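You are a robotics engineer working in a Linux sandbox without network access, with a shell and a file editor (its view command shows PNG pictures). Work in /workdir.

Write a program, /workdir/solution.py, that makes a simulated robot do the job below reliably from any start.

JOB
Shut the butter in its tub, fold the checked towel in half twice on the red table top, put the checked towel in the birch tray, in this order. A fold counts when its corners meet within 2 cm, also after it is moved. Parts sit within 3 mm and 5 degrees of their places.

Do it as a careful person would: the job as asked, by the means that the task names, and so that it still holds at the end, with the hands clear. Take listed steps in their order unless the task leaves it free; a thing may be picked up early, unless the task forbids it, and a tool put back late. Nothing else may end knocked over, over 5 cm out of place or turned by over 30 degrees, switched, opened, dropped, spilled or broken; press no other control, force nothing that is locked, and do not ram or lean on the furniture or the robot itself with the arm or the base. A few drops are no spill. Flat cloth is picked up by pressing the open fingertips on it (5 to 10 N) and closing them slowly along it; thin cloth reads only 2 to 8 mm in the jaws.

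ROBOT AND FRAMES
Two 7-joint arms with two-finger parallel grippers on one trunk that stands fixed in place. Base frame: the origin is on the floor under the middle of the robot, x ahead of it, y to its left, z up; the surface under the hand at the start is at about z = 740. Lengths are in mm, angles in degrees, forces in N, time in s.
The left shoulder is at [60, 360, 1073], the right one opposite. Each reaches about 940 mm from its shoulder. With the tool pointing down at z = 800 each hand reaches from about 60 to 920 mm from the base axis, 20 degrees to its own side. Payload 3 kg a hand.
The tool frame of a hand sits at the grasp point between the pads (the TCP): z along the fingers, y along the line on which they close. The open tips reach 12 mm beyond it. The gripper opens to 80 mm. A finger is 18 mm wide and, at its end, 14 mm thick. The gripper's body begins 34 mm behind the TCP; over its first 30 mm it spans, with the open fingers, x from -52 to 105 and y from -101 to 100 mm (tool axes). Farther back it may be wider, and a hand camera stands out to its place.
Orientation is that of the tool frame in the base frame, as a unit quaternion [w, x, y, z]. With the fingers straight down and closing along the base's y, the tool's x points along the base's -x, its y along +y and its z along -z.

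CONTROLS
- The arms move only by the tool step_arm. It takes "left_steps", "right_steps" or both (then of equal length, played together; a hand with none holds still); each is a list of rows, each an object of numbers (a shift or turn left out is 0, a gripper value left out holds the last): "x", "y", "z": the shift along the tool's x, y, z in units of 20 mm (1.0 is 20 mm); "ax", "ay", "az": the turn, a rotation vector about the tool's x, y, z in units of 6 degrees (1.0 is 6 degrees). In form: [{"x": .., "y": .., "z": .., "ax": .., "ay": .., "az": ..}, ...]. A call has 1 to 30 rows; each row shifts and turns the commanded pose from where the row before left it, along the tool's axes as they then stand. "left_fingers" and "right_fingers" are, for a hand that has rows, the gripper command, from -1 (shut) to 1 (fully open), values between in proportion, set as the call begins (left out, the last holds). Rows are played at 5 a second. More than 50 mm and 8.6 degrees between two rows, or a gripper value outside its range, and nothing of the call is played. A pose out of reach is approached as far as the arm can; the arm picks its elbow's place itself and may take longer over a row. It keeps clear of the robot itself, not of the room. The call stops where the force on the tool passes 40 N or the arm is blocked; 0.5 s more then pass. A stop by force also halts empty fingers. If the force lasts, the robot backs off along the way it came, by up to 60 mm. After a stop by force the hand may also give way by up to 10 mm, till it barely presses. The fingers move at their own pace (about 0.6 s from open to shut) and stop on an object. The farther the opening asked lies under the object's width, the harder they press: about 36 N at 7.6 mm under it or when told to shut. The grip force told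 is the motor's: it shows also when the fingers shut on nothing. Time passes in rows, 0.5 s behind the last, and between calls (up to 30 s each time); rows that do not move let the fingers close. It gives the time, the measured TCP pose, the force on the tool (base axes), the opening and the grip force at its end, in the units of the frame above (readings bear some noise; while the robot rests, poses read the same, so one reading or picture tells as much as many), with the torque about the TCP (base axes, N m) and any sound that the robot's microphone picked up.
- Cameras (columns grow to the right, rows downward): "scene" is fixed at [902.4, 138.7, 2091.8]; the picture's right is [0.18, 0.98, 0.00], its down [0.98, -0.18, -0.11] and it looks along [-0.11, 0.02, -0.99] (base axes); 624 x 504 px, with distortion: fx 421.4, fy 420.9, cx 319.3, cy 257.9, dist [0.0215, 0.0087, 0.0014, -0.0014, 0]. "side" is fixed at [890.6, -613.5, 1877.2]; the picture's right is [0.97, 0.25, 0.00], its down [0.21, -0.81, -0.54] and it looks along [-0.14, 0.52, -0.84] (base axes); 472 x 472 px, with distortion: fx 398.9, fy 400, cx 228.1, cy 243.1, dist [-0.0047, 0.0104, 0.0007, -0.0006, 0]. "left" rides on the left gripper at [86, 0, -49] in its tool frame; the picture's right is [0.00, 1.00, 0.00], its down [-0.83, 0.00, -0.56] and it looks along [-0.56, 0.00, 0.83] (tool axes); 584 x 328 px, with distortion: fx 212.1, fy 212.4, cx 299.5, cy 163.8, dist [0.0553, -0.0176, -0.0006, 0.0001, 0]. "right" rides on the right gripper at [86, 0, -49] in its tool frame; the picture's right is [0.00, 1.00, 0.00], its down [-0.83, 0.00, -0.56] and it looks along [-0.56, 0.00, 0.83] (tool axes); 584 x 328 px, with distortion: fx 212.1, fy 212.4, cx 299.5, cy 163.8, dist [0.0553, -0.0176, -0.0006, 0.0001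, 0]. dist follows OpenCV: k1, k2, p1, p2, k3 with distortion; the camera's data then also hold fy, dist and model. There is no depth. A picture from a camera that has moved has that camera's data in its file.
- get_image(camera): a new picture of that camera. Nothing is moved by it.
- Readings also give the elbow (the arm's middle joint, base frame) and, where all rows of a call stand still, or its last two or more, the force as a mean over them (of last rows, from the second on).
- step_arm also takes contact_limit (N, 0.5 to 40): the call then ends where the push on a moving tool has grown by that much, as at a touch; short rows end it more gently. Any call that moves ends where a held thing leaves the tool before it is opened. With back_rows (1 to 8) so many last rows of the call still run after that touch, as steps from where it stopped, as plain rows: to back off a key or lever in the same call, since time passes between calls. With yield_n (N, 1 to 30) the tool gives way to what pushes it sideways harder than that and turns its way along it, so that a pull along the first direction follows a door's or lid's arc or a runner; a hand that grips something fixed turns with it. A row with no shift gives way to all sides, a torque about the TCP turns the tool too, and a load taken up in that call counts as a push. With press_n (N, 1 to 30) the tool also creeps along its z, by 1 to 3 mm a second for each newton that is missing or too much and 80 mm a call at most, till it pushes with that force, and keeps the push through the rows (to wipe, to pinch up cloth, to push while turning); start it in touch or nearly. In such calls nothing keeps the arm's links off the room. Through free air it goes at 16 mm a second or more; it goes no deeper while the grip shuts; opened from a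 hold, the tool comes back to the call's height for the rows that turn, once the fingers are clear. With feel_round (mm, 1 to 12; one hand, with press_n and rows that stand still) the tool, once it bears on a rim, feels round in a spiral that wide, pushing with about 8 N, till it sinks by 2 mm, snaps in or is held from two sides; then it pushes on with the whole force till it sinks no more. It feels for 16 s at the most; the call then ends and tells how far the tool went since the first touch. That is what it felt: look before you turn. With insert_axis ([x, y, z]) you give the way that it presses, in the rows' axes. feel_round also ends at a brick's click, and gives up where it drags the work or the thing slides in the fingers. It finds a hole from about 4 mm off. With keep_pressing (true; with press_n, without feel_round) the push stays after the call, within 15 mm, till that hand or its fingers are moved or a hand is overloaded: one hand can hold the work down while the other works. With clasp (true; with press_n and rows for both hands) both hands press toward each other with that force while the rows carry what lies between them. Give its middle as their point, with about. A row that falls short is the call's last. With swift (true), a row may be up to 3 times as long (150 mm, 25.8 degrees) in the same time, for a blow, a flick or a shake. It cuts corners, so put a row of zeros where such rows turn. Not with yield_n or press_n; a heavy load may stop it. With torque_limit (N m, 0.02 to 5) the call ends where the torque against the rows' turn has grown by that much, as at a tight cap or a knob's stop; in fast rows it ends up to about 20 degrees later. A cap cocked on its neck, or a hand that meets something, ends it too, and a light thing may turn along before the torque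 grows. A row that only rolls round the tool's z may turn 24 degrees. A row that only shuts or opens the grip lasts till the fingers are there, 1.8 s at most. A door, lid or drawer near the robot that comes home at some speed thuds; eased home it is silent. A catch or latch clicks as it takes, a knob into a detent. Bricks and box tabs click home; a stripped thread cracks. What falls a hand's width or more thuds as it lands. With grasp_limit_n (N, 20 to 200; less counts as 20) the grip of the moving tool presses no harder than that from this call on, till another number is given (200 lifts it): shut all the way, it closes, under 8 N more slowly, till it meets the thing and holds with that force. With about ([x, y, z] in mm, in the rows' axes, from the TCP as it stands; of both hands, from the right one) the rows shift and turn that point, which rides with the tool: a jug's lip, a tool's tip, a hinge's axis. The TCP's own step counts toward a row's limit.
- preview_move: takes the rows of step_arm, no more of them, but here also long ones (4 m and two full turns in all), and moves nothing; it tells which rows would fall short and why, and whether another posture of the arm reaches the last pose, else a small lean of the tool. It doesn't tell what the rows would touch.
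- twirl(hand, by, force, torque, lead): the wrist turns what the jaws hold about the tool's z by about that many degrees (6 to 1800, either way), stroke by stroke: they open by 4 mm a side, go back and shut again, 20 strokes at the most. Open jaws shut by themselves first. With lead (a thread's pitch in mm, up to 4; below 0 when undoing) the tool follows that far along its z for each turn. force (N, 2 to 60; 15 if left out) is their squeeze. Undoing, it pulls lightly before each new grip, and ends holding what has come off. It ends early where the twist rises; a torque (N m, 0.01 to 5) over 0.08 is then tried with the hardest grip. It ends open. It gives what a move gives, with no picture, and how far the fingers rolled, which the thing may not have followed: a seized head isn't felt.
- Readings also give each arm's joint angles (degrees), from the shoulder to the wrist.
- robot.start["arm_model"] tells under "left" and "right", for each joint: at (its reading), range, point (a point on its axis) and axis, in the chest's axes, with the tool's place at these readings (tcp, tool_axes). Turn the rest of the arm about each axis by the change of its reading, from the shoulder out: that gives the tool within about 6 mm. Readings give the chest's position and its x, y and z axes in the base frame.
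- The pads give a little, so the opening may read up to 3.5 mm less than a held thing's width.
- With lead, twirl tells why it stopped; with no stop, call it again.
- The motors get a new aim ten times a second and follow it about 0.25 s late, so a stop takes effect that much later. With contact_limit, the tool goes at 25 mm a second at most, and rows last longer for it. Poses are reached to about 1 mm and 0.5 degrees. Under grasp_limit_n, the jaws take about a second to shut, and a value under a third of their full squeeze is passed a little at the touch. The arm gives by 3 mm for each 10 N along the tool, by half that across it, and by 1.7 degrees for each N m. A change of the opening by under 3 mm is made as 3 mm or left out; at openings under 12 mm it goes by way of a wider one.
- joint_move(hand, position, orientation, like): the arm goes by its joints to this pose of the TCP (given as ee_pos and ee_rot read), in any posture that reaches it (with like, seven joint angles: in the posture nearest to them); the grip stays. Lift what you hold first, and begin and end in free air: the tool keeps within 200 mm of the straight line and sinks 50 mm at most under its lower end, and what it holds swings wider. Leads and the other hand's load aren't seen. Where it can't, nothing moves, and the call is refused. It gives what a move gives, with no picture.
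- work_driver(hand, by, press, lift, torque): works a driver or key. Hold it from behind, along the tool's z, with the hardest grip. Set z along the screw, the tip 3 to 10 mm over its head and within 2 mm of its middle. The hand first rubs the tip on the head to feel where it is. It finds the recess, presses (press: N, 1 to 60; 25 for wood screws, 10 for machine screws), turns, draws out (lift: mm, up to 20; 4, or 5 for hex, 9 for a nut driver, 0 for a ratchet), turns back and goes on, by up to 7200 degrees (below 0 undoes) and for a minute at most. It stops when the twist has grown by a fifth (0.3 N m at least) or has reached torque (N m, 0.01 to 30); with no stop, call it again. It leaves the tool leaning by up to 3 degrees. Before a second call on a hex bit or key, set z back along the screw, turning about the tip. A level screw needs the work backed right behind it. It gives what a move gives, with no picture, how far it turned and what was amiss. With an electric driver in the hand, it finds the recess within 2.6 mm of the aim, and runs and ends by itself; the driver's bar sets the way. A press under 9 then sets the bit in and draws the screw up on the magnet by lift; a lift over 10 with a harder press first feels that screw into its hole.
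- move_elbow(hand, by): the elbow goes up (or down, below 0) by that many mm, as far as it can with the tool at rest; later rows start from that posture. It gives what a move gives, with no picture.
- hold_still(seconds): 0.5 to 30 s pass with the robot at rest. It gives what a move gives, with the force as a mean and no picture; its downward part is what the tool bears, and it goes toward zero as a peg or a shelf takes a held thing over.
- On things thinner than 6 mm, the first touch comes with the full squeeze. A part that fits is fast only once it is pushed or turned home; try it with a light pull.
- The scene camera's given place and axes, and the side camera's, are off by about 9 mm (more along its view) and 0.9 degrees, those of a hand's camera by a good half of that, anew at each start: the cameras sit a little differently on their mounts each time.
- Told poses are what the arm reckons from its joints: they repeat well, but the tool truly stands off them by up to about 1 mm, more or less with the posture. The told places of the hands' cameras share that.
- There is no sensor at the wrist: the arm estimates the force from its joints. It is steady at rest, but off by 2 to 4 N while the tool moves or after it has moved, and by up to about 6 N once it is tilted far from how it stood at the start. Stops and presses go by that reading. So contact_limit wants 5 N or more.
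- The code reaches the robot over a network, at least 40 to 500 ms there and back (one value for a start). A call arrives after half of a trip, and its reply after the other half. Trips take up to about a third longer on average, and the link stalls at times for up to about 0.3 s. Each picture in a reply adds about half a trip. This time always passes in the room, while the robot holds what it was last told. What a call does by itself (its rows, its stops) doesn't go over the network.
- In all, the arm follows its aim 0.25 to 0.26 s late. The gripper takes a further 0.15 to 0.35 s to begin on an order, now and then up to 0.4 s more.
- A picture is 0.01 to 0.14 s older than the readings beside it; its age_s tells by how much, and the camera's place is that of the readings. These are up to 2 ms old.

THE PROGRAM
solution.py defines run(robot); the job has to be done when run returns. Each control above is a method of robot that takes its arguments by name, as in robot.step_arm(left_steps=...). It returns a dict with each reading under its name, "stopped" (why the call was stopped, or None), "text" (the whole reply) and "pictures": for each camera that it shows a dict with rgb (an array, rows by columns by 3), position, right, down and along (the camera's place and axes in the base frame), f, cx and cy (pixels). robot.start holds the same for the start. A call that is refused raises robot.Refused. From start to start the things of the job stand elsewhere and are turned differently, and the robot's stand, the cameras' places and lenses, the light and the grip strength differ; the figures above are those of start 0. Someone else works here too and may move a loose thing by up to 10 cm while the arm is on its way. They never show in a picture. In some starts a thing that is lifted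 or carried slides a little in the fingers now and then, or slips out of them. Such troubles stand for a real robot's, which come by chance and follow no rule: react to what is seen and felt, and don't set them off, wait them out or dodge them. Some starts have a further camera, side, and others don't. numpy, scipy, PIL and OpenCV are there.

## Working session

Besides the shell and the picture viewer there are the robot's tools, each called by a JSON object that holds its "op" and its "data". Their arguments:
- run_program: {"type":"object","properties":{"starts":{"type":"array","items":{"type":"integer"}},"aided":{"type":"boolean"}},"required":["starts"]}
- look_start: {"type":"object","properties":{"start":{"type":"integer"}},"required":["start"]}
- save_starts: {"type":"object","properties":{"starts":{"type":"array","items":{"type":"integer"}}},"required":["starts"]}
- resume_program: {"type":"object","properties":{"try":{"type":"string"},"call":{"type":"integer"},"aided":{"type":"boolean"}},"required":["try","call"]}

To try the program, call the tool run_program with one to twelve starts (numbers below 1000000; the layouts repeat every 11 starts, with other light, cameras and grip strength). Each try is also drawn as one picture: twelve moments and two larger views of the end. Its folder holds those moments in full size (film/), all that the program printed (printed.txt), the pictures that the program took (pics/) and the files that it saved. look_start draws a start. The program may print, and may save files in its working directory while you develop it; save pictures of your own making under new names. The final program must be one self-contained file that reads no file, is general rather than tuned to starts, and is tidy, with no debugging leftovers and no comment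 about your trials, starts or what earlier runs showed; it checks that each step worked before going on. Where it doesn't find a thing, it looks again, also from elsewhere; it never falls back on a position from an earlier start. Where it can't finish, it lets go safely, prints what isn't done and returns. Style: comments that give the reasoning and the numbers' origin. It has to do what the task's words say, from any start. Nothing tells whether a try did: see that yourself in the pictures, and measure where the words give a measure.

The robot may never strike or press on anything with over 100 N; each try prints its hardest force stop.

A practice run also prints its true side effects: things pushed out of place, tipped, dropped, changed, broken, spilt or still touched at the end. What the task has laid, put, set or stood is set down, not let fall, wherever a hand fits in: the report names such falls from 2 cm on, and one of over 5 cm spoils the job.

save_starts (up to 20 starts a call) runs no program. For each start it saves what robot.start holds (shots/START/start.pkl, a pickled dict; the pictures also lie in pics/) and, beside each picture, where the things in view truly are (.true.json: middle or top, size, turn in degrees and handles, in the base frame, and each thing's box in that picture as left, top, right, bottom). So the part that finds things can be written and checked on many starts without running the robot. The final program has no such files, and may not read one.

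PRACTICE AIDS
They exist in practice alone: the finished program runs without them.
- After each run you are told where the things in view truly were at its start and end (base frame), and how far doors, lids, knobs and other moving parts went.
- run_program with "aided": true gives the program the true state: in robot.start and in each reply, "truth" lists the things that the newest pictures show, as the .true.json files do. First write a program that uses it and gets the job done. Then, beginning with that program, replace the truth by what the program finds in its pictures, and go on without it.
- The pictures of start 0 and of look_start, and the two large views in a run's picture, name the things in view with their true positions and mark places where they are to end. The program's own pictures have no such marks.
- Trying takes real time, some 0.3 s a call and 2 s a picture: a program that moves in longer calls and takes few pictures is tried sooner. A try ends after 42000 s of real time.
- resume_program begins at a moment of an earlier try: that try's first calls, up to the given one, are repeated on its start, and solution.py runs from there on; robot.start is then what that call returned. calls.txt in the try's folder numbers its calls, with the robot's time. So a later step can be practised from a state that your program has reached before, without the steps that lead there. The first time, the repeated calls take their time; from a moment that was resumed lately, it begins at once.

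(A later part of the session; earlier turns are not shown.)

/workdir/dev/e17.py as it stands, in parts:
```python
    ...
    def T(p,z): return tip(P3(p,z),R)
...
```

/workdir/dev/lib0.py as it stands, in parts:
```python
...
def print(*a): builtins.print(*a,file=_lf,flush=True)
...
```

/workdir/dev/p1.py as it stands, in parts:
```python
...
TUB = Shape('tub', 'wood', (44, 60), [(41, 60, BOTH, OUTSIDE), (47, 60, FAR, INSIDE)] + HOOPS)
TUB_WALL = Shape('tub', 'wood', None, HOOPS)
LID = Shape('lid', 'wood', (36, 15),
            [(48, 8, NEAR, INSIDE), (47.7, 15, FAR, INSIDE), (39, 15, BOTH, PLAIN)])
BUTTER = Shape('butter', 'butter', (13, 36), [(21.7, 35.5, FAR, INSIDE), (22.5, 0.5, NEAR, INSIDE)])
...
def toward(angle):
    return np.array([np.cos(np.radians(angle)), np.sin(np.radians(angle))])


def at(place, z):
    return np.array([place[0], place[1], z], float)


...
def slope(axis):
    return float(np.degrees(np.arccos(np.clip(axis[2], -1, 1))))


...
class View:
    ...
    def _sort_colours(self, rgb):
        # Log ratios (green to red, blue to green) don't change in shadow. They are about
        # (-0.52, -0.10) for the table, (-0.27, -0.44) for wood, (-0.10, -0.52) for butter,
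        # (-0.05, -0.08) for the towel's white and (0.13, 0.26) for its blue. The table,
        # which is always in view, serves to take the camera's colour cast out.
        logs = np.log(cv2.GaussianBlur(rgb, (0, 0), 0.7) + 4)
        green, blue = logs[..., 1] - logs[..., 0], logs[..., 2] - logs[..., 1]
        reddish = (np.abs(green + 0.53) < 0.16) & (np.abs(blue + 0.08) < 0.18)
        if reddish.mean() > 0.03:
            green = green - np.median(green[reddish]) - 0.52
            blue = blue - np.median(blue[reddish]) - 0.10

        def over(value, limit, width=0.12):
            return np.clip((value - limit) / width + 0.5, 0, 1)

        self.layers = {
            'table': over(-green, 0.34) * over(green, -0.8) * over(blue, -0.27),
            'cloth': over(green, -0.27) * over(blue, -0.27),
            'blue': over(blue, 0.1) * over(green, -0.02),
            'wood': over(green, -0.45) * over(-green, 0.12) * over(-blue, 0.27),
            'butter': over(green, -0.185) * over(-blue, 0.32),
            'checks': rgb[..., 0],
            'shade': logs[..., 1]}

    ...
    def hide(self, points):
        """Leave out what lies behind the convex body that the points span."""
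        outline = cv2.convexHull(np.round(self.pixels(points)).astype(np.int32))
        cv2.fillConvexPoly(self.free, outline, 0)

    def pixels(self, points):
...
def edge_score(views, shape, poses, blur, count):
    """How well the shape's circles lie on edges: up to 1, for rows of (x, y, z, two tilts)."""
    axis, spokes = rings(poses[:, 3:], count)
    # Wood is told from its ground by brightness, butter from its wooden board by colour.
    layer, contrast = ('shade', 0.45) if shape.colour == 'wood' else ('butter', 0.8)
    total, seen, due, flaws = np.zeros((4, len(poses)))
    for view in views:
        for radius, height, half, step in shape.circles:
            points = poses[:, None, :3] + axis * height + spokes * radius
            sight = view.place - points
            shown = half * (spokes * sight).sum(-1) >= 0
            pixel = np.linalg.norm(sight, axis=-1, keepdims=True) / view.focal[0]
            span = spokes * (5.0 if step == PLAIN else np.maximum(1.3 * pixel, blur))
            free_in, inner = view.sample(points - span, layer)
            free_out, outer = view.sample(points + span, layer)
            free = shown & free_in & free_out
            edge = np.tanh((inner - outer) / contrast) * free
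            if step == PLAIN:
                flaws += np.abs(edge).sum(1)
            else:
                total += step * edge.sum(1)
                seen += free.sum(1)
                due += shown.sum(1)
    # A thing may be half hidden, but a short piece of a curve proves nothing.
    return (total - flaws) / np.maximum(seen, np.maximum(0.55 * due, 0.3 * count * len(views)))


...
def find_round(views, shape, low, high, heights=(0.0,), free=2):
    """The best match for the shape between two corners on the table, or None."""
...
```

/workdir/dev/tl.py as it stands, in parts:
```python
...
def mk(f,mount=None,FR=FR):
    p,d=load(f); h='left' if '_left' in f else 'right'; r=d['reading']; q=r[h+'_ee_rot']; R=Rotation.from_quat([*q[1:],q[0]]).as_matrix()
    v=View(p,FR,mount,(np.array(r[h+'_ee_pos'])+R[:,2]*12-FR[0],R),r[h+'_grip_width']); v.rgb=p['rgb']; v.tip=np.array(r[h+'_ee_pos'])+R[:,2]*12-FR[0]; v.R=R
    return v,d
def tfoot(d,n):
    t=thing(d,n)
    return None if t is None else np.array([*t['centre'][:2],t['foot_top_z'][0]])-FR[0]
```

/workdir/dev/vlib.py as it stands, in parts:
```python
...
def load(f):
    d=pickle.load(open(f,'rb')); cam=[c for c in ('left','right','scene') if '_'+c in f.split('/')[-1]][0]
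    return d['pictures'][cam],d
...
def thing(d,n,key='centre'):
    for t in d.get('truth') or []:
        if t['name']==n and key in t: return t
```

```bash
cd /workdir/dev; cat e14.py; cat e17.py; cat tl.py; cat t3.py; cat t4.py; cat vlib.py
```

```text
EDGE=515.;TZ=740.
def unit(v): return v/np.linalg.norm(v)
def ang(v): return np.degrees(np.arctan2(v[1],v[0]))
def perp(v): return np.array([-v[1],v[0]])
def P3(p,z): return np.array([p[0],p[1],z])
def oc(g): return np.array(thing(g.last,'checked towel')['own_corners'])[:,:2]
def rect(g):
    q=np.array(thing(g.last,'checked towel')['corners'])[:,:2]; ce=q.mean(0)
    e1=(q[1]-q[0]+q[2]-q[3])/2; e2=(q[2]-q[1]+q[3]-q[0])/2
    if np.linalg.norm(e1)<np.linalg.norm(e2): e1,e2=e2,e1
    o=oc(g).mean(0)-ce
    e1=e1*np.sign(e1@o); e2=e2*np.sign(e2@o)
    print('rect',ce.round(),'B dir',ang(e1).round(1),'D dir',ang(e2).round(1),np.linalg.norm(e1).round(),np.linalg.norm(e2).round())
    return ce,e1,e2
def push(g,h,p0,y0,p1,y1,press=8):
    g.go(**{h:[(P3(p0,840),down(y0)),P3(p0,762)]},fingers=80)
    g.grip([h],80,n=4,press_n=press)
    zz=g.pose(h)[0][2]
    g.go(**{h:(P3(p1,zz),down(y1))},step=18,turn=7,press_n=press)
    g.go(**{h:P3(p1,830)})
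    tw(g,'slid')
def wrap(a): return (a+180)%360-180
def st(g,tag):
    o=[]
    for n in ('fluted butter pat','butter tub lid','butter tub'):
        t=thing(g.last,n)
        if t: o.append((n[-3:],t['centre'],t['tilt']))
    print('ST',tag,o)
def loc(g,n):
    return np.array(thing(g.last,n)['centre'])
def run(robot):
    g=Rig(robot); k=int(robot.start['pictures']['scene']['position'][0]*10)%2
    V=dict(dz=14,F=[4,7][k]); print('VARIANT',V)
    g.go(left=([640,300,1000],down(0,0)),right=([560,-330,1000],down(0,0)))
    g.snap('left','_o')
    b=loc(g,'fluted butter pat');t=loc(g,'butter tub');l=loc(g,'butter tub lid')
    lean=max(0,(np.hypot(t[0]-60,t[1]-360)-790)/3.6); R=down(0,lean); print('lean',lean)
    def T(p,z): return tip(P3(p,z),R)
    for tr in range(3):
        b=loc(g,'fluted butter pat')
        g.go(left=T(b,850),fingers=64,hold=1);g.snap('left','_b');st(g,'above')
        b=loc(g,'fluted butter pat');z=b[2]+18-V['dz']
        g.go(left=T(b,z+20));g.go(left=T(b,z),contact_limit=8)
        for w in (43,42,41,40,39,38):
            g.grip(['left'],w+4,n=1,grasp_limit_n=20)
            g.grip(['left'],w,n=1)
            if g.last['left_gripper_force']>=V['F']: break
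        st(g,'gripped');w=g.last['left_grip_width']
        r=g.go(left=T(b,838),hold=1);st(g,'lifted');g.snap('left','_hb')
        if r['stopped']: continue
        r=g.go(left=T(t,838),hold=1);g.snap('left','_t');st(g,'over');t=loc(g,'butter tub')
        if r['stopped']: continue
        g.go(left=T(t,764),contact_limit=6);st(g,'down')
        g.grip(['left'],w+3.5,n=2);st(g,'opened')
        g.go(left=T(t,830),step=15);st(g,'out')
        break
    g.go(left=T(t+[10,0,0],900),fingers=60,hold=1);g.snap('left','_bt')
    for tr in range(4):
        l=loc(g,'butter tub lid')
        g.go(left=T(l,l[2]+100),fingers=56,hold=1);g.snap('left','_l');l=loc(g,'butter tub lid')
        g.go(left=T(l,l[2]+22));g.go(left=T(l,l[2]-12),contact_limit=6)
        g.go(left=g.pose('left')[0]+[0,0,1.5])
        g.grip(['left'],0,n=3,grasp_limit_n=200);st(g,'lid gripped')
        r=g.go(left=T(l,832),hold=1);st(g,'lifted');g.snap('left','_hl')
        if r['stopped']: continue
        t=loc(g,'butter tub')
        r=g.go(left=T(t,832),hold=1);g.snap('left','_tl');t=loc(g,'butter tub');st(g,'over')
        if r['stopped']: continue
        g.go(left=T(t,795),contact_limit=6);st(g,'down')
        r=g.grip(['left'],0,n=5,press_n=12);st(g,'pressed')
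        g.grip(['left'],50,n=2);st(g,'opened')
        break
    g.go(left=T(t,920),hold=1);g.snap('left','_e');st(g,'end')
def P3(p,z): return np.array([p[0],p[1],z])
def loc(g,n):
    return np.array(thing(g.last,n)['centre'])
def probe(g,w,**kw):
    g.call('step_arm',left_steps=[{}],left_fingers=(w+6)/40-1,**kw)
    t0=g.last['time_s']
    a=g.call('step_arm',left_steps=[{}],left_fingers=w/40-1)
    b=g.call('hold_still',seconds=0.5)
    print('P',round(w,2),round(a['time_s']-t0,1),a['left_grip_width'],a['left_gripper_force'],b['left_grip_width'],b['left_gripper_force'],'!' if a['stopped'] else '')
    return a,b
def run(robot):
    g=Rig(robot); k=int(robot.start['pictures']['scene']['position'][1]*10)%2
    kw=[{},dict(grasp_limit_n=20)][k]
    g.go(left=([640,300,1000],down(0,0)),right=([560,-330,1000],down(0,0)),fingers=0)
    print('FMAX',g.last['left_gripper_force'],kw)
    g.grip(['left'],62,n=1)
    g.snap('left','_o')
    def T(p,z): return tip(P3(p,z),R)
    for yaw in (0,-90):
        R=down(yaw)
        b=loc(g,'fluted butter pat')
        g.go(left=T(b,830),fingers=62)
        b=loc(g,'fluted butter pat');z=b[2]+18-14
        g.go(left=T(b,z)); print('TRY',yaw)
        for w in np.arange(44.2,39,-0.3):
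            a,c=probe(g,w,**kw)
            if c['left_gripper_force']>10 or min(a['left_grip_width'],c['left_grip_width'])<w-1 or a['stopped'] or a['left_gripper_force']>10: break
        g.grip(['left'],62,n=1)
        g.go(left=T(b,830))
import sys,time; sys.path.insert(0,'dev')
from vlib import *
exec(open('dev/p1.py').read())
np.set_printoptions(precision=1,suppress=True,linewidth=200)
FR=(np.array([515.,0,740]),np.eye(3))
def mk(f,mount=None,FR=FR):
    p,d=load(f); h='left' if '_left' in f else 'right'; r=d['reading']; q=r[h+'_ee_rot']; R=Rotation.from_quat([*q[1:],q[0]]).as_matrix()
    v=View(p,FR,mount,(np.array(r[h+'_ee_pos'])+R[:,2]*12-FR[0],R),r[h+'_grip_width']); v.rgb=p['rgb']; v.tip=np.array(r[h+'_ee_pos'])+R[:,2]*12-FR[0]; v.R=R
    return v,d
def tfoot(d,n):
    t=thing(d,n)
    return None if t is None else np.array([*t['centre'][:2],t['foot_top_z'][0]])-FR[0]
exec(open('dev/tl.py').read())
out={}
for d in sorted(glob.glob('runs/015_*')):
    for h in ('left','right'):
        vs=[mk(f)[0] for f in sorted(glob.glob(d+f'/snap*_{h}_c.pkl'))]
        out[d[-2:],h]=calibrate(vs,Rect(np.array([265.,-5]),0,np.array([305.,455])))
pickle.dump(out,open('dev/mounts.pkl','wb'))
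ims=[]
for s in ('20','27','25'):
  for f,m in ((f'runs/015_start{s}/snap005_left_c.pkl',None),(f'runs/015_start{s}/snap013_left_b.pkl',out[s,'left']),(f'runs/015_start{s}/snap020_left_hl.pkl',out[s,'left'])):
    v,d=mk(f,m); L=v.layers; im=v.rgb[...,::-1].copy(); im[v.free<1]=im[v.free<1]//2+np.array([0,90,0],np.uint8)
    c=L['table'][...,None]*[0,0,160]+L['cloth'][...,None]*[120,120,120]+L['blue'][...,None]*[130,0,0]+L['wood'][...,None]*[0,90,130]+L['butter'][...,None]*[0,255,120]
    ims.append(np.vstack([im,np.clip(c,0,255).astype(np.uint8)])[::1,::1])
cv2.imwrite('dev/m.png',cv2.resize(np.vstack([np.hstack(ims[k:k+3]) for k in range(0,6,3)]),None,fx=.8,fy=.8,interpolation=cv2.INTER_AREA))
exec(open('dev/tl.py').read())
M=pickle.load(open('dev/mounts.pkl','rb'))
cases=[('butter o',BUTTER,'fluted butter pat','_o',None,2),('butter b',BUTTER,'fluted butter pat','_b',130,2),('butter b3',BUTTER,'fluted butter pat','_b',130,3),('butter bt',BUTTER,'fluted butter pat','_bt',60,2),('lid o',LID,'butter tub lid','_o',None,2),('lid l',LID,'butter tub lid','_l',130,2),('lid l3',LID,'butter tub lid','_l',130,3),('lid l5',LID,'butter tub lid','_l',130,5),('lid e5',LID,'butter tub lid','_e',30,5),
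 ('tub o',TUB,'butter tub','_o',None,2),('tub t',TUB,'butter tub','_t',130,2),('tub bt',TUB,'butter tub','_bt',130,2),('wall e',TUB_WALL,'butter tub','_e',30,2),('wall tl',TUB_WALL,'butter tub','_tl',30,2),('lid hl3',LID,'butter tub lid','_hl',10,3),('lid hl5',LID,'butter tub lid','_hl',10,5),('butter hb',BUTTER,'fluted butter pat','_hb',10,2)]
for name,sh,n,tag,rad,free in cases:
    E=[];S=[];T=[];t0=time.process_time(); bad=[]
    for f in sorted(glob.glob(f'runs/01[56]_*/snap*_left{tag}.pkl')):
        s=f.split('/')[1][-2:]
        if (s,'left') not in M: continue
        v,d=mk(f,M[s,'left']); c=tfoot(d,n)
        if c is None or thing(d,n)['tilt']>2: continue
        lo,hi=((0,-500),(610,500)) if rad is None else (c[:2]-rad+0.7,c[:2]+rad)
        r=find_round([v],sh,lo,hi,(c[2],),free)
        if r is None or np.linalg.norm(r.foot-c)>5: bad.append((f[5:24],None if r is None else (r.foot-c,round(r.score,2)))); continue
        E.append(r.foot-c);S.append(r.score);T.append(slope(r.axis))
    E=np.array(E); print(name,len(E),'mean',E.mean(0),'sd',E.std(0),'max',np.abs(E).max(0),'score %.2f %.2f'%(min(S),np.median(S)),'tilt %.1f'%max(T),'t %.2f'%((time.process_time()-t0)/len(E)),bad)
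import pickle,glob,numpy as np,cv2
def load(f):
    d=pickle.load(open(f,'rb')); cam=[c for c in ('left','right','scene') if '_'+c in f.split('/')[-1]][0]
    return d['pictures'][cam],d
def proj(p,P):
    d=np.asarray(P,float)-p['position']; Z=d@p['along']; x=d@p['right']/Z; y=d@p['down']/Z
    k1,k2,p1,p2,k3=p['dist']; r=x*x+y*y; s=1+k1*r+k2*r*r
    return np.stack([p['f']*(x*s+2*p1*x*y+p2*(r+2*x*x))+p['cx'],p['fy']*(y*s+p1*(r+2*y*y)+2*p2*x*y)+p['cy']],-1)
def thing(d,n,key='centre'):
    for t in d.get('truth') or []:
        if t['name']==n and key in t: return t
```

```bash
cd /workdir; ls runs/015_start20 runs/016_* | head -80; cat > dev/t5.py <<'EOF'
exec(open('dev/tl.py').read())
M=pickle.load(open('dev/mounts.pkl','rb'))
rows=[]
for s in ('20','27','25'):
    ims=[]
    for tag in ('_b','_hb','_t','_bt','_hl','_tl','_e'):
        f=sorted(glob.glob(f'runs/015_start{s}/snap*_left{tag}.pkl'))[0]
        v,d=mk(f,M[s,'left']); im=v.rgb[...,::-1].copy()
        ims.append(cv2.resize(im[40:300,200:400],None,fx=1.3,fy=1.3,interpolation=cv2.INTER_CUBIC))
    rows.append(np.hstack(ims))
cv2.imwrite('dev/m.png',np.vstack(rows))
EOF
python3 dev/t5.py
```

```text
runs/015_start20:
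calls.txt
film
film.png
log.txt
pics
printed.txt
snap000_left_c.pkl
snap001_right_c.pkl
snap002_scene.pkl
snap003_left_c.pkl
snap004_right_c.pkl
snap005_left_c.pkl
snap006_right_c.pkl
snap007_left_c.pkl
snap008_right_c.pkl
snap009_left_c.pkl
snap010_right_c.pkl
snap011_left_o.pkl
snap012_right_o.pkl
snap013_left_b.pkl
snap014_left_hb.pkl
snap015_left_t.pkl
snap016_left_t.pkl
snap017_left_in.pkl
snap018_left_bt.pkl
snap019_left_l.pkl
snap020_left_hl.pkl
snap021_left_tl.pkl
snap022_left_e.pkl
solution.py
start.pkl

runs/016_start12:
calls.txt
film
film.png
log.txt
pics
printed.txt
snap000_left_o.pkl
snap001_left_b.pkl
snap002_left_hb.pkl
snap003_left_t.pkl
snap004_left_bt.pkl
snap005_left_l.pkl
snap006_left_hl.pkl
snap007_left_tl.pkl
snap008_left_e.pkl
solution.py

runs/016_start21:
calls.txt
film
film.png
log.txt
pics
printed.txt
snap000_left_o.pkl
snap001_left_b.pkl
snap002_left_hb.pkl
snap003_left_t.pkl
snap004_left_bt.pkl
snap005_left_l.pkl
snap006_left_hl.pkl
snap007_left_l.pkl
snap008_left_hl.pkl
snap009_left_tl.pkl
snap010_left_e.pkl
solution.py

runs/016_start22:
calls.txt
film
film.png
log.txt
pics
printed.txt
snap000_left_o.pkl
snap001_left_b.pkl
```

View /workdir/dev/m.png

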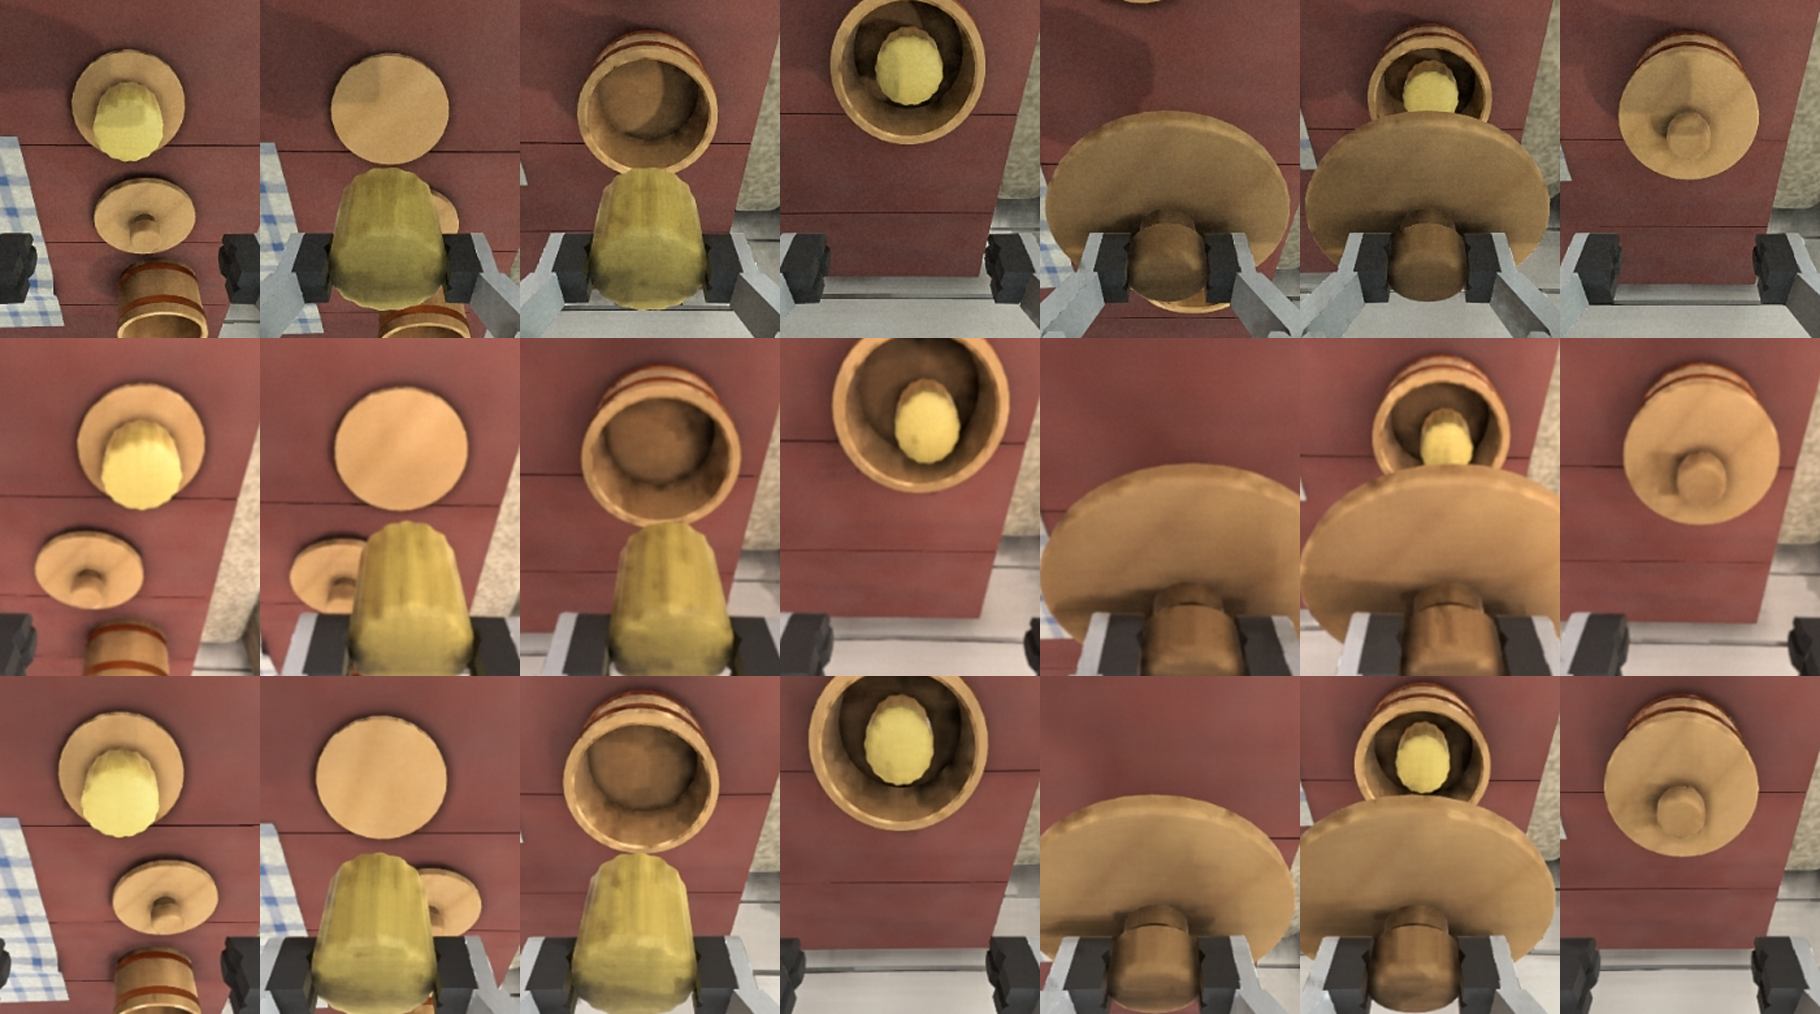

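```bash
cd /workdir; python3 - <<'EOF'
s=open('dev/p1.py').read()
s=s.replace("""            'butter': over(green, -0.185) * over(-blue, 0.32),
            'checks': rgb[..., 0],
            'shade': logs[..., 1]}""","""            'butter': over(yellow, 0.06) * over(-blue, 0.3),
            'checks': rgb[..., 0],
            'yellow': yellow / YC,
            'pale': (logs[..., 1] + PK * green) / PC}""")
s=s.replace("""        self.layers = {
""","""        yellow = green - blue / 2  # 0.16 for butter, 0 or less for all else
        self.layers = {
""")
s=s.replace("""    layer, contrast = ('shade', 0.45) if shape.colour == 'wood' else ('butter', 0.8)""","""    layer = 'pale' if shape.colour == 'wood' else 'yellow'""")
s=s.replace("np.tanh((inner - outer) / contrast)","np.tanh(inner - outer)")
open('dev/p1.py','w').write(s)
EOF
cat > dev/t4.py <<'EOF'
exec(open('dev/tl.py').read())
YC,PK,PC=map(float,sys.argv[1:4])
M=pickle.load(open('dev/mounts.pkl','rb'))
def cyl(c,r,z0,z1): return np.array([c+at(toward(a)*r,z) for a in range(0,360,15) for z in (z0,z1)])
cases=[('butter o',BUTTER,'fluted butter pat','_o',None,2),('butter b',BUTTER,'fluted butter pat','_b',130,2),('butter b3',BUTTER,'fluted butter pat','_b',130,3),('butter bt',BUTTER,'fluted butter pat','_bt',60,2),('butter hb',BUTTER,'fluted butter pat','_hb',10,2),('butter hb3',BUTTER,'fluted butter pat','_hb',10,3),('butter t',BUTTER,'fluted butter pat','_t',10,2),('lid o',LID,'butter tub lid','_o',None,2),('lid l',LID,'butter tub lid','_l',130,2),('lid l5',LID,'butter tub lid','_l',130,5),('lid e5',LID,'butter tub lid','_e',30,5),
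 ('tub o',TUB,'butter tub','_o',None,2),('tub t',TUB,'butter tub','_t',130,2),('tub bt',TUB,'butter tub','_bt',130,2),('wall e',TUB_WALL,'butter tub','_e',30,2),('tub tl',TUB,'butter tub','_tl',100,2),('lid hl2',LID,'butter tub lid','_hl',10,2),('lid hl3',LID,'butter tub lid','_hl',10,3),('lid hl5',LID,'butter tub lid','_hl',10,5)]
for name,sh,n,tag,rad,free in cases:
    if len(sys.argv)>4 and not any(name.startswith(k) for k in sys.argv[4:]): continue
    E=[];S=[];T=[];t0=time.process_time(); bad=[]
    for f in sorted(glob.glob(f'runs/01[56]_*/snap*_left{tag}.pkl')):
        s=f.split('/')[1][-2:]
        if (s,'left') not in M: continue
        v,d=mk(f,M[s,'left']); c=tfoot(d,n)
        if c is None or thing(d,n)['tilt']>2: continue
        if tag in('_hb','_hl') and c[2]<30: continue
        if name in('tub tl','wall e'):
            l=tfoot(d,'butter tub lid')
            if l is not None: v.hide(cyl(l,50,5,16))
        lo,hi=((0,-500),(610,500)) if rad is None else (c[:2]-rad+0.7,c[:2]+rad)
        r=find_round([v],sh,lo,hi,(c[2],),free)
        if r is None or np.linalg.norm(r.foot-c)>5: bad.append((f[7:8]+f[14:16],None if r is None else (r.foot-c,round(r.score,2)))); continue
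        E.append(r.foot-c);S.append(r.score);T.append(slope(r.axis))
    E=np.array(E)
    if len(E): print(name,len(E),'mean',E.mean(0),'sd',E.std(0),'max',np.abs(E).max(0),'score %.2f %.2f'%(min(S),np.median(S)),'tilt %.1f'%max(T),len(bad),bad[:3])
    else: print(name,bad[:3])
EOF
python3 dev/t4.py 0.25 1.5 0.7; grep -h "grip \|TOWEL" runs/014_start1/log.txt | cut -c1-170 | head -50
```

```text
butter o 18 mean [0.8 0.1 0. ] sd [1.1 1.2 0. ] max [2.8 2.8 0. ] score 0.40 0.51 tilt 0.0 3 [('526', (array([-0.2,  5.2,  0. ]), 0.45)), ('527', (array([1., 5., 0.]), 0.52)), ('627', (array([1.2, 5.8, 0. ]), 0.48))]
butter b 24 mean [ 0.6 -0.2  0. ] sd [1.2 0.8 0. ] max [3.2 1.6 0. ] score 0.52 0.55 tilt 0.0 0 []
butter b3 23 mean [ 0.2 -0.1  0.6] sd [1.  0.8 1.2] max [2.2 1.3 2.3] score 0.53 0.56 tilt 0.0 1 [('520', (array([-32.8,  -0.2,  46.1]), 0.54))]
butter bt 21 mean [1.6 0.6 0. ] sd [1.3 1.2 0. ] max [3.7 2.7 0. ] score 0.28 0.37 tilt 0.0 0 []
butter hb 20 mean [1.3 0.2 0. ] sd [1.6 1.8 0. ] max [5.  3.7 0. ] score 0.29 0.40 tilt 0.0 1 [('528', (array([-6.5, -8.3,  0. ]), 0.32))]
butter hb3 12 mean [ 3.  -0.3 -1.8] sd [0.6 1.1 0.7] max [4.2 2.3 2.9] score 0.40 0.57 tilt 0.0 9 [('512', (array([ 4.3, -2.5, -2.2]), 0.51)), ('521', (array([ 6. ,  0.3, -0.8]), 0.61)), ('524', (array([ 4.5,  1.9, -2.8]), 0.58))]
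butter t 29 mean [ 0.6 -0.9  0. ] sd [1.8 1.6 0. ] max [3.9 3.6 0. ] score 0.16 0.28 tilt 0.0 4 [('521', (array([5.7, 0.7, 0. ]), 0.32)), ('522', (array([ 0.4, -5.6,  0. ]), 0.24)), ('522', (array([-1.1, -5.1,  0. ]), 0.34))]
lid o 21 mean [ 0.6 -0.   0. ] sd [1.4 1.1 0. ] max [3.8 2.  0. ] score 0.79 0.85 tilt 0.0 0 []
lid l 27 mean [ 0.1 -0.2  0. ] sd [1.  0.9 0. ] max [1.6 1.7 0. ] score 0.76 0.84 tilt 0.0 0 []
lid l5 27 mean [-0.4 -0.2  0.9] sd [0.8 1.  0.8] max [1.7 1.7 2.7] score 0.77 0.85 tilt 1.4 0 []
lid e5 15 mean [-0.3 -0.1  0.2] sd [0.9 1.  0.9] max [1.9 2.2 3. ] score 0.67 0.77 tilt 3.7 4 [('521', None), ('524', None), ('530', None)]
tub o 21 mean [-0.3  0.1  0. ] sd [1.6 1.2 0. ] max [3.5 2.5 0. ] score 0.57 0.67 tilt 0.0 0 []
tub t 33 mean [-0.6  0.1  0. ] sd [1.  1.1 0. ] max [2.6 3.6 0. ] score 0.15 0.53 tilt 0.0 0 []
tub bt 21 mean [-0.3  0.2  0. ] sd [0.9 0.8 0. ] max [2.3 1.7 0. ] score 0.48 0.52 tilt 0.0 0 []
wall e 16 mean [-1.   0.4  0. ] sd [1.  1.1 0. ] max [2.6 2.7 0. ] score 0.21 0.32 tilt 0.0 5 [('520', (array([-8.8, -0.6,  0. ]), 0.17)), ('527', (array([ -6.6, -23.8,   0. ]), 0.04)), ('534', (array([-3.6,  8.2,  0. ]), 0.08))]
tub tl 12 mean [-0.4  0.2  0. ] sd [1.  0.7 0. ] max [2.3 1.7 0. ] score 0.42 0.52 tilt 0.0 10 [('534', None), ('621', (array([-23.8,  40.9,   0. ]), 0.05)), ('622', None)]
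lid hl2 16 mean [ 0.1 -0.1  0. ] sd [1.3 0.9 0. ] max [2.2 1.9 0. ] score 0.06 0.21 tilt 0.0 1 [('628', (array([3.7, 4.4, 0. ]), -0.05))]
lid hl3 14 mean [ 0.5  0.4 -0.4] sd [1.8 1.1 1.8] max [3.3 2.7 3.3] score 0.17 0.25 tilt 0.0 3 [('525', (array([ 4. ,  0.9, -6. ]), 0.14)), ('529', (array([  4.2,   0.5, -11.8]), 0.1)), ('624', (array([-1.7,  2.3,  5.7]), 0.2))]
lid hl5 12 mean [-0.3  0.4  0.5] sd [1.1 1.7 2.4] max [1.9 3.1 4.5] score 0.18 0.32 tilt 7.2 5 [('522', (array([ 0.6, -4.8, -8.9]), 0.32)), ('528', (array([ 5.9,  5. , -7. ]), 0.25)), ('534', (array([ 5.5,  1.8, -2.8]), 0.27))]
t=5.1 dt=5.4 grip left 10 -> 9.9 g 0.0 at [677.4, 145.6, 753.9] F [-1.0, 0.4, 10.4] None
t=5.1 dt=5.4 grip right 10 -> 9.6 g 0.1 at [679.4, -153.8, 754.0] F [-0.4, -1.0, 2.3] None
TOWEL drawn [[492, -233, 729], [806, -227, 741], [801, 224, 741], [486, 224, 732]] top 746.0 open 1.0 d01,d32 314 315 d03,d12 457 451 {}
t=17.2 dt=10.3 grip left 0 -> 2.3 g 23.9 at [496.2, 192.8, 747.3] F [-0.3, -2.5, 1.8] None
t=17.2 dt=10.3 grip right 0 -> 2.0 g 24.2 at [496.3, -201.7, 746.4] F [-2.1, -4.9, 1.3] None
TOWEL gripped [[491, -232, 746], [806, -227, 741], [801, 224, 741], [486, 222, 748]] top 752.0 open 1.0 d01,d32 315 315 d03,d12 454 451 {}
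TOWEL apex [[591, -233, 895], [759, -224, 741], [751, 224, 741], [593, 223, 898]] top 898.0 open 0.58 d01,d32 228 222 d03,d12 456 448 {}
TOWEL laid [[741, -228, 769], [758, -224, 741], [761, 226, 741], [741, 225, 775]] top 776.0 open 0.51 d01,d32 33 39 d03,d12 453 450 {}
t=25.7 dt=10.0 grip left 70 -> 69.6 g 0.0 at [731.7, 197.9, 765.2] F [-1.6, -1.8, -2.4] None
t=25.7 dt=10.0 grip right 70 -> 70.0 g 0.0 at [737.5, -197.7, 765.4] F [-0.1, 0.3, 1.5] None
TOWEL folded [[756, -229, 743], [758, -224, 741], [761, 227, 741], [763, 227, 743]] top 749.0 open 0.51 d01,d32 5 2 d03,d12 456 451 {}
t=34.4 dt=23.4 grip right 80 -> 79.9 g 0.0 at [681.6, 1.4, 754.6] F [-0.1, -2.1, 5.5] None
TOWEL slid [[945, 54, 743], [942, 54, 741], [495, 95, 735], [495, 96, 736]] top 749.0 open 0.51 d01,d32 3 1 d03,d12 452 448 {}
t=41.6 dt=15.8 grip right 80 -> 79.9 g 0.0 at [713.2, -2.1, 754.3] F [0.8, -1.3, 6.1] None
TOWEL slid [[940, 67, 743], [937, 67, 741], [493, 89, 730], [491, 90, 733]] top 749.0 open 0.5 d01,d32 3 3 d03,d12 449 444 {}
t=46.4 dt=22.9 grip right 80 -> 79.9 g 0.1 at [711.6, 0.3, 754.5] F [0.2, -1.1, 4.9] None
TOWEL slid [[939, 67, 743], [937, 68, 741], [492, 87, 730], [490, 87, 733]] top 749.0 open 0.5 d01,d32 3 3 d03,d12 449 445 {}
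t=59.9 dt=27.3 grip left 0 -> 2.6 g 23.8 at [496.9, 66.4, 747.9] F [-0.1, -4.2, 1.2] None
t=59.9 dt=27.3 grip right 0 -> 3.6 g 24.0 at [496.5, -48.5, 746.9] F [-1.4, -5.4, 3.2] None
TOWEL gripped [[936, 68, 743], [934, 69, 741], [482, 78, 753], [480, 78, 755]] top 755.0 open 0.5 d01,d32 3 2 d03,d12 456 452 {}
TOWEL apex [[784, 75, 743], [782, 75, 741], [558, 79, 970], [559, 78, 970]] top 971.0 open 0.26 d01,d32 2 1 d03,d12 319 320 {}
TOWEL laid [[784, 75, 743], [782, 75, 741], [758, 68, 783], [759, 67, 783]] top 784.0 open 0.26 d01,d32 2 1 d03,d12 47 48 {}
t=70.3 dt=19.2 grip left 70 -> 69.6 g 0.1 at [755.0, 55.9, 765.8] F [-0.3, -2.9, -2.1] None
t=70.3 dt=19.2 grip right 70 -> 69.6 g 0.1 at [750.5, -60.2, 767.0] F [0.9, -1.2, 0.4] None
TOWEL folded [[784, 75, 743], [782, 75, 741], [790, 68, 745], [791, 68, 743]] top 763.0 open 0.27 d01,d32 2 2 d03,d12 9 11 {}
t=78.8 dt=10.5 grip left 80 -> 79.5 g 0.4 at [673.3, -2.3, 755.9] F [-0.4, -0.9, 8.2] None
TOWEL slid [[537, -18, 743], [538, -19, 741], [536, -9, 745], [535, -8, 743]] top 762.0 open 0.27 d01,d32 2 2 d03,d12 10 10 {}
t=90.4 dt=11.4 grip left 80 -> 79.5 g 0.5 at [674.5, -20.4, 755.8] F [-1.3, -0.9, 8.7] None
TOWEL slid [[470, -21, 729], [475, -22, 722], [470, -12, 732], [469, -10, 730]] top 762.0 open 0.27 d01,d32 8 3 d03,d12 11 15 {}
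t=102.7 dt=14.8 grip right 0 -> 4.6 g 23.8 at [495.6, -19.2, 750.8] F [-0.8, -5.2, 3.6] None
TOWEL gripped [[472, -21, 759], [473, -21, 750], [471, -11, 762], [470, -9, 761]] top 764.0 open 0.26 d01,d32 9 2 d03,d12 12 15 {}
TOWEL lifted [[682, -20, 1050], [674, -20, 1045], [684, -10, 1052], [683, -8, 1052]] top 1052.0 open 0.08 d01,d32 9 2 d03,d12 12 15 {}
TOWEL over [[905, -313, 1053], [900, -318, 1047], [899, -304, 1056], [897, -303, 1056]] top 1056.0 open 0.09 d01,d32 9 2 d03,d12 13 16 {}
TOWEL touch [[870, -342, 998], [865, -348, 991], [865, -334, 1000], [862, -333, 1001]] top 1001.0 open 0.1 d01,d32 10 3 d03,d12 12 16 {}
TOWEL laid [[723, -473, 819], [719, -478, 811], [717, -465, 822], [715, -464, 822]] top 822.0 open 0.25 d01,d32 10 2 d03,d12 12 17 {}
t=121.9 dt=19.5 grip right 50 -> 49.8 g 0.0 at [733.2, -462.5, 799.5] F [0.3, -4.3, 1.1] None
TOWEL opened [[718, -472, 797], [718, -474, 795], [716, -468, 799], [712, -465, 799]] top 799.0 open 0.26 d01,d32 2 5 d03,d12 9 7 {}
TOWEL end [[698, -497, 748], [697, -500, 746], [699, -491, 751], [693, -491, 749]] top 766.0 open 0.27 d01,d32 3 6 d03,d12 7 10 {}
```

```bash
cd /workdir; cat > dev/t5.py <<'EOF'
exec(open('dev/tl.py').read())
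YC,PK,PC=.25,1.5,.7
M=pickle.load(open('dev/mounts.pkl','rb'))
rows=[]
for s in ('20','25'):
    ims=[]
    for tag,n,circ in (('_hb','fluted butter pat',[(21.7,35.5),(22.5,.5)]),('_hl','butter tub lid',[(48,8),(47.7,15),(39,15)])):
        f=sorted(glob.glob(f'runs/015_start{s}/snap*_left{tag}.pkl'))[0]
        v,d=mk(f,M[s,'left']); im=v.rgb[...,::-1].copy(); im[v.free<1]//=2
        K=3.5; x0,y0=170,100; im=cv2.resize(im[y0:y0+220,x0:x0+250],None,fx=K,fy=K,interpolation=cv2.INTER_CUBIC)
        c=tfoot(d,n); print(s,c-v.tip,thing(d,n)['tilt'])
        for r,z in circ:
            for a in range(0,360,6):
                p=(v.pixels(c+at(toward(a)*r,z))-[x0,y0]+.5)*K-.5; cv2.circle(im,(int(p[0]),int(p[1])),1,(255,255,0),-1)
        ims.append(im)
    rows.append(np.hstack(ims))
cv2.imwrite('dev/m.png',cv2.resize(np.vstack(rows),None,fx=.75,fy=.75,interpolation=cv2.INTER_AREA))
EOF
python3 dev/t5.py
```

```text
20 [  1.6   0.6 -22.3] 0
20 [ -0.1   0.  -23. ] 0
25 [ -0.2  -0.2 -22.6] 0
25 [  0.9  -0.5 -24. ] 1
```

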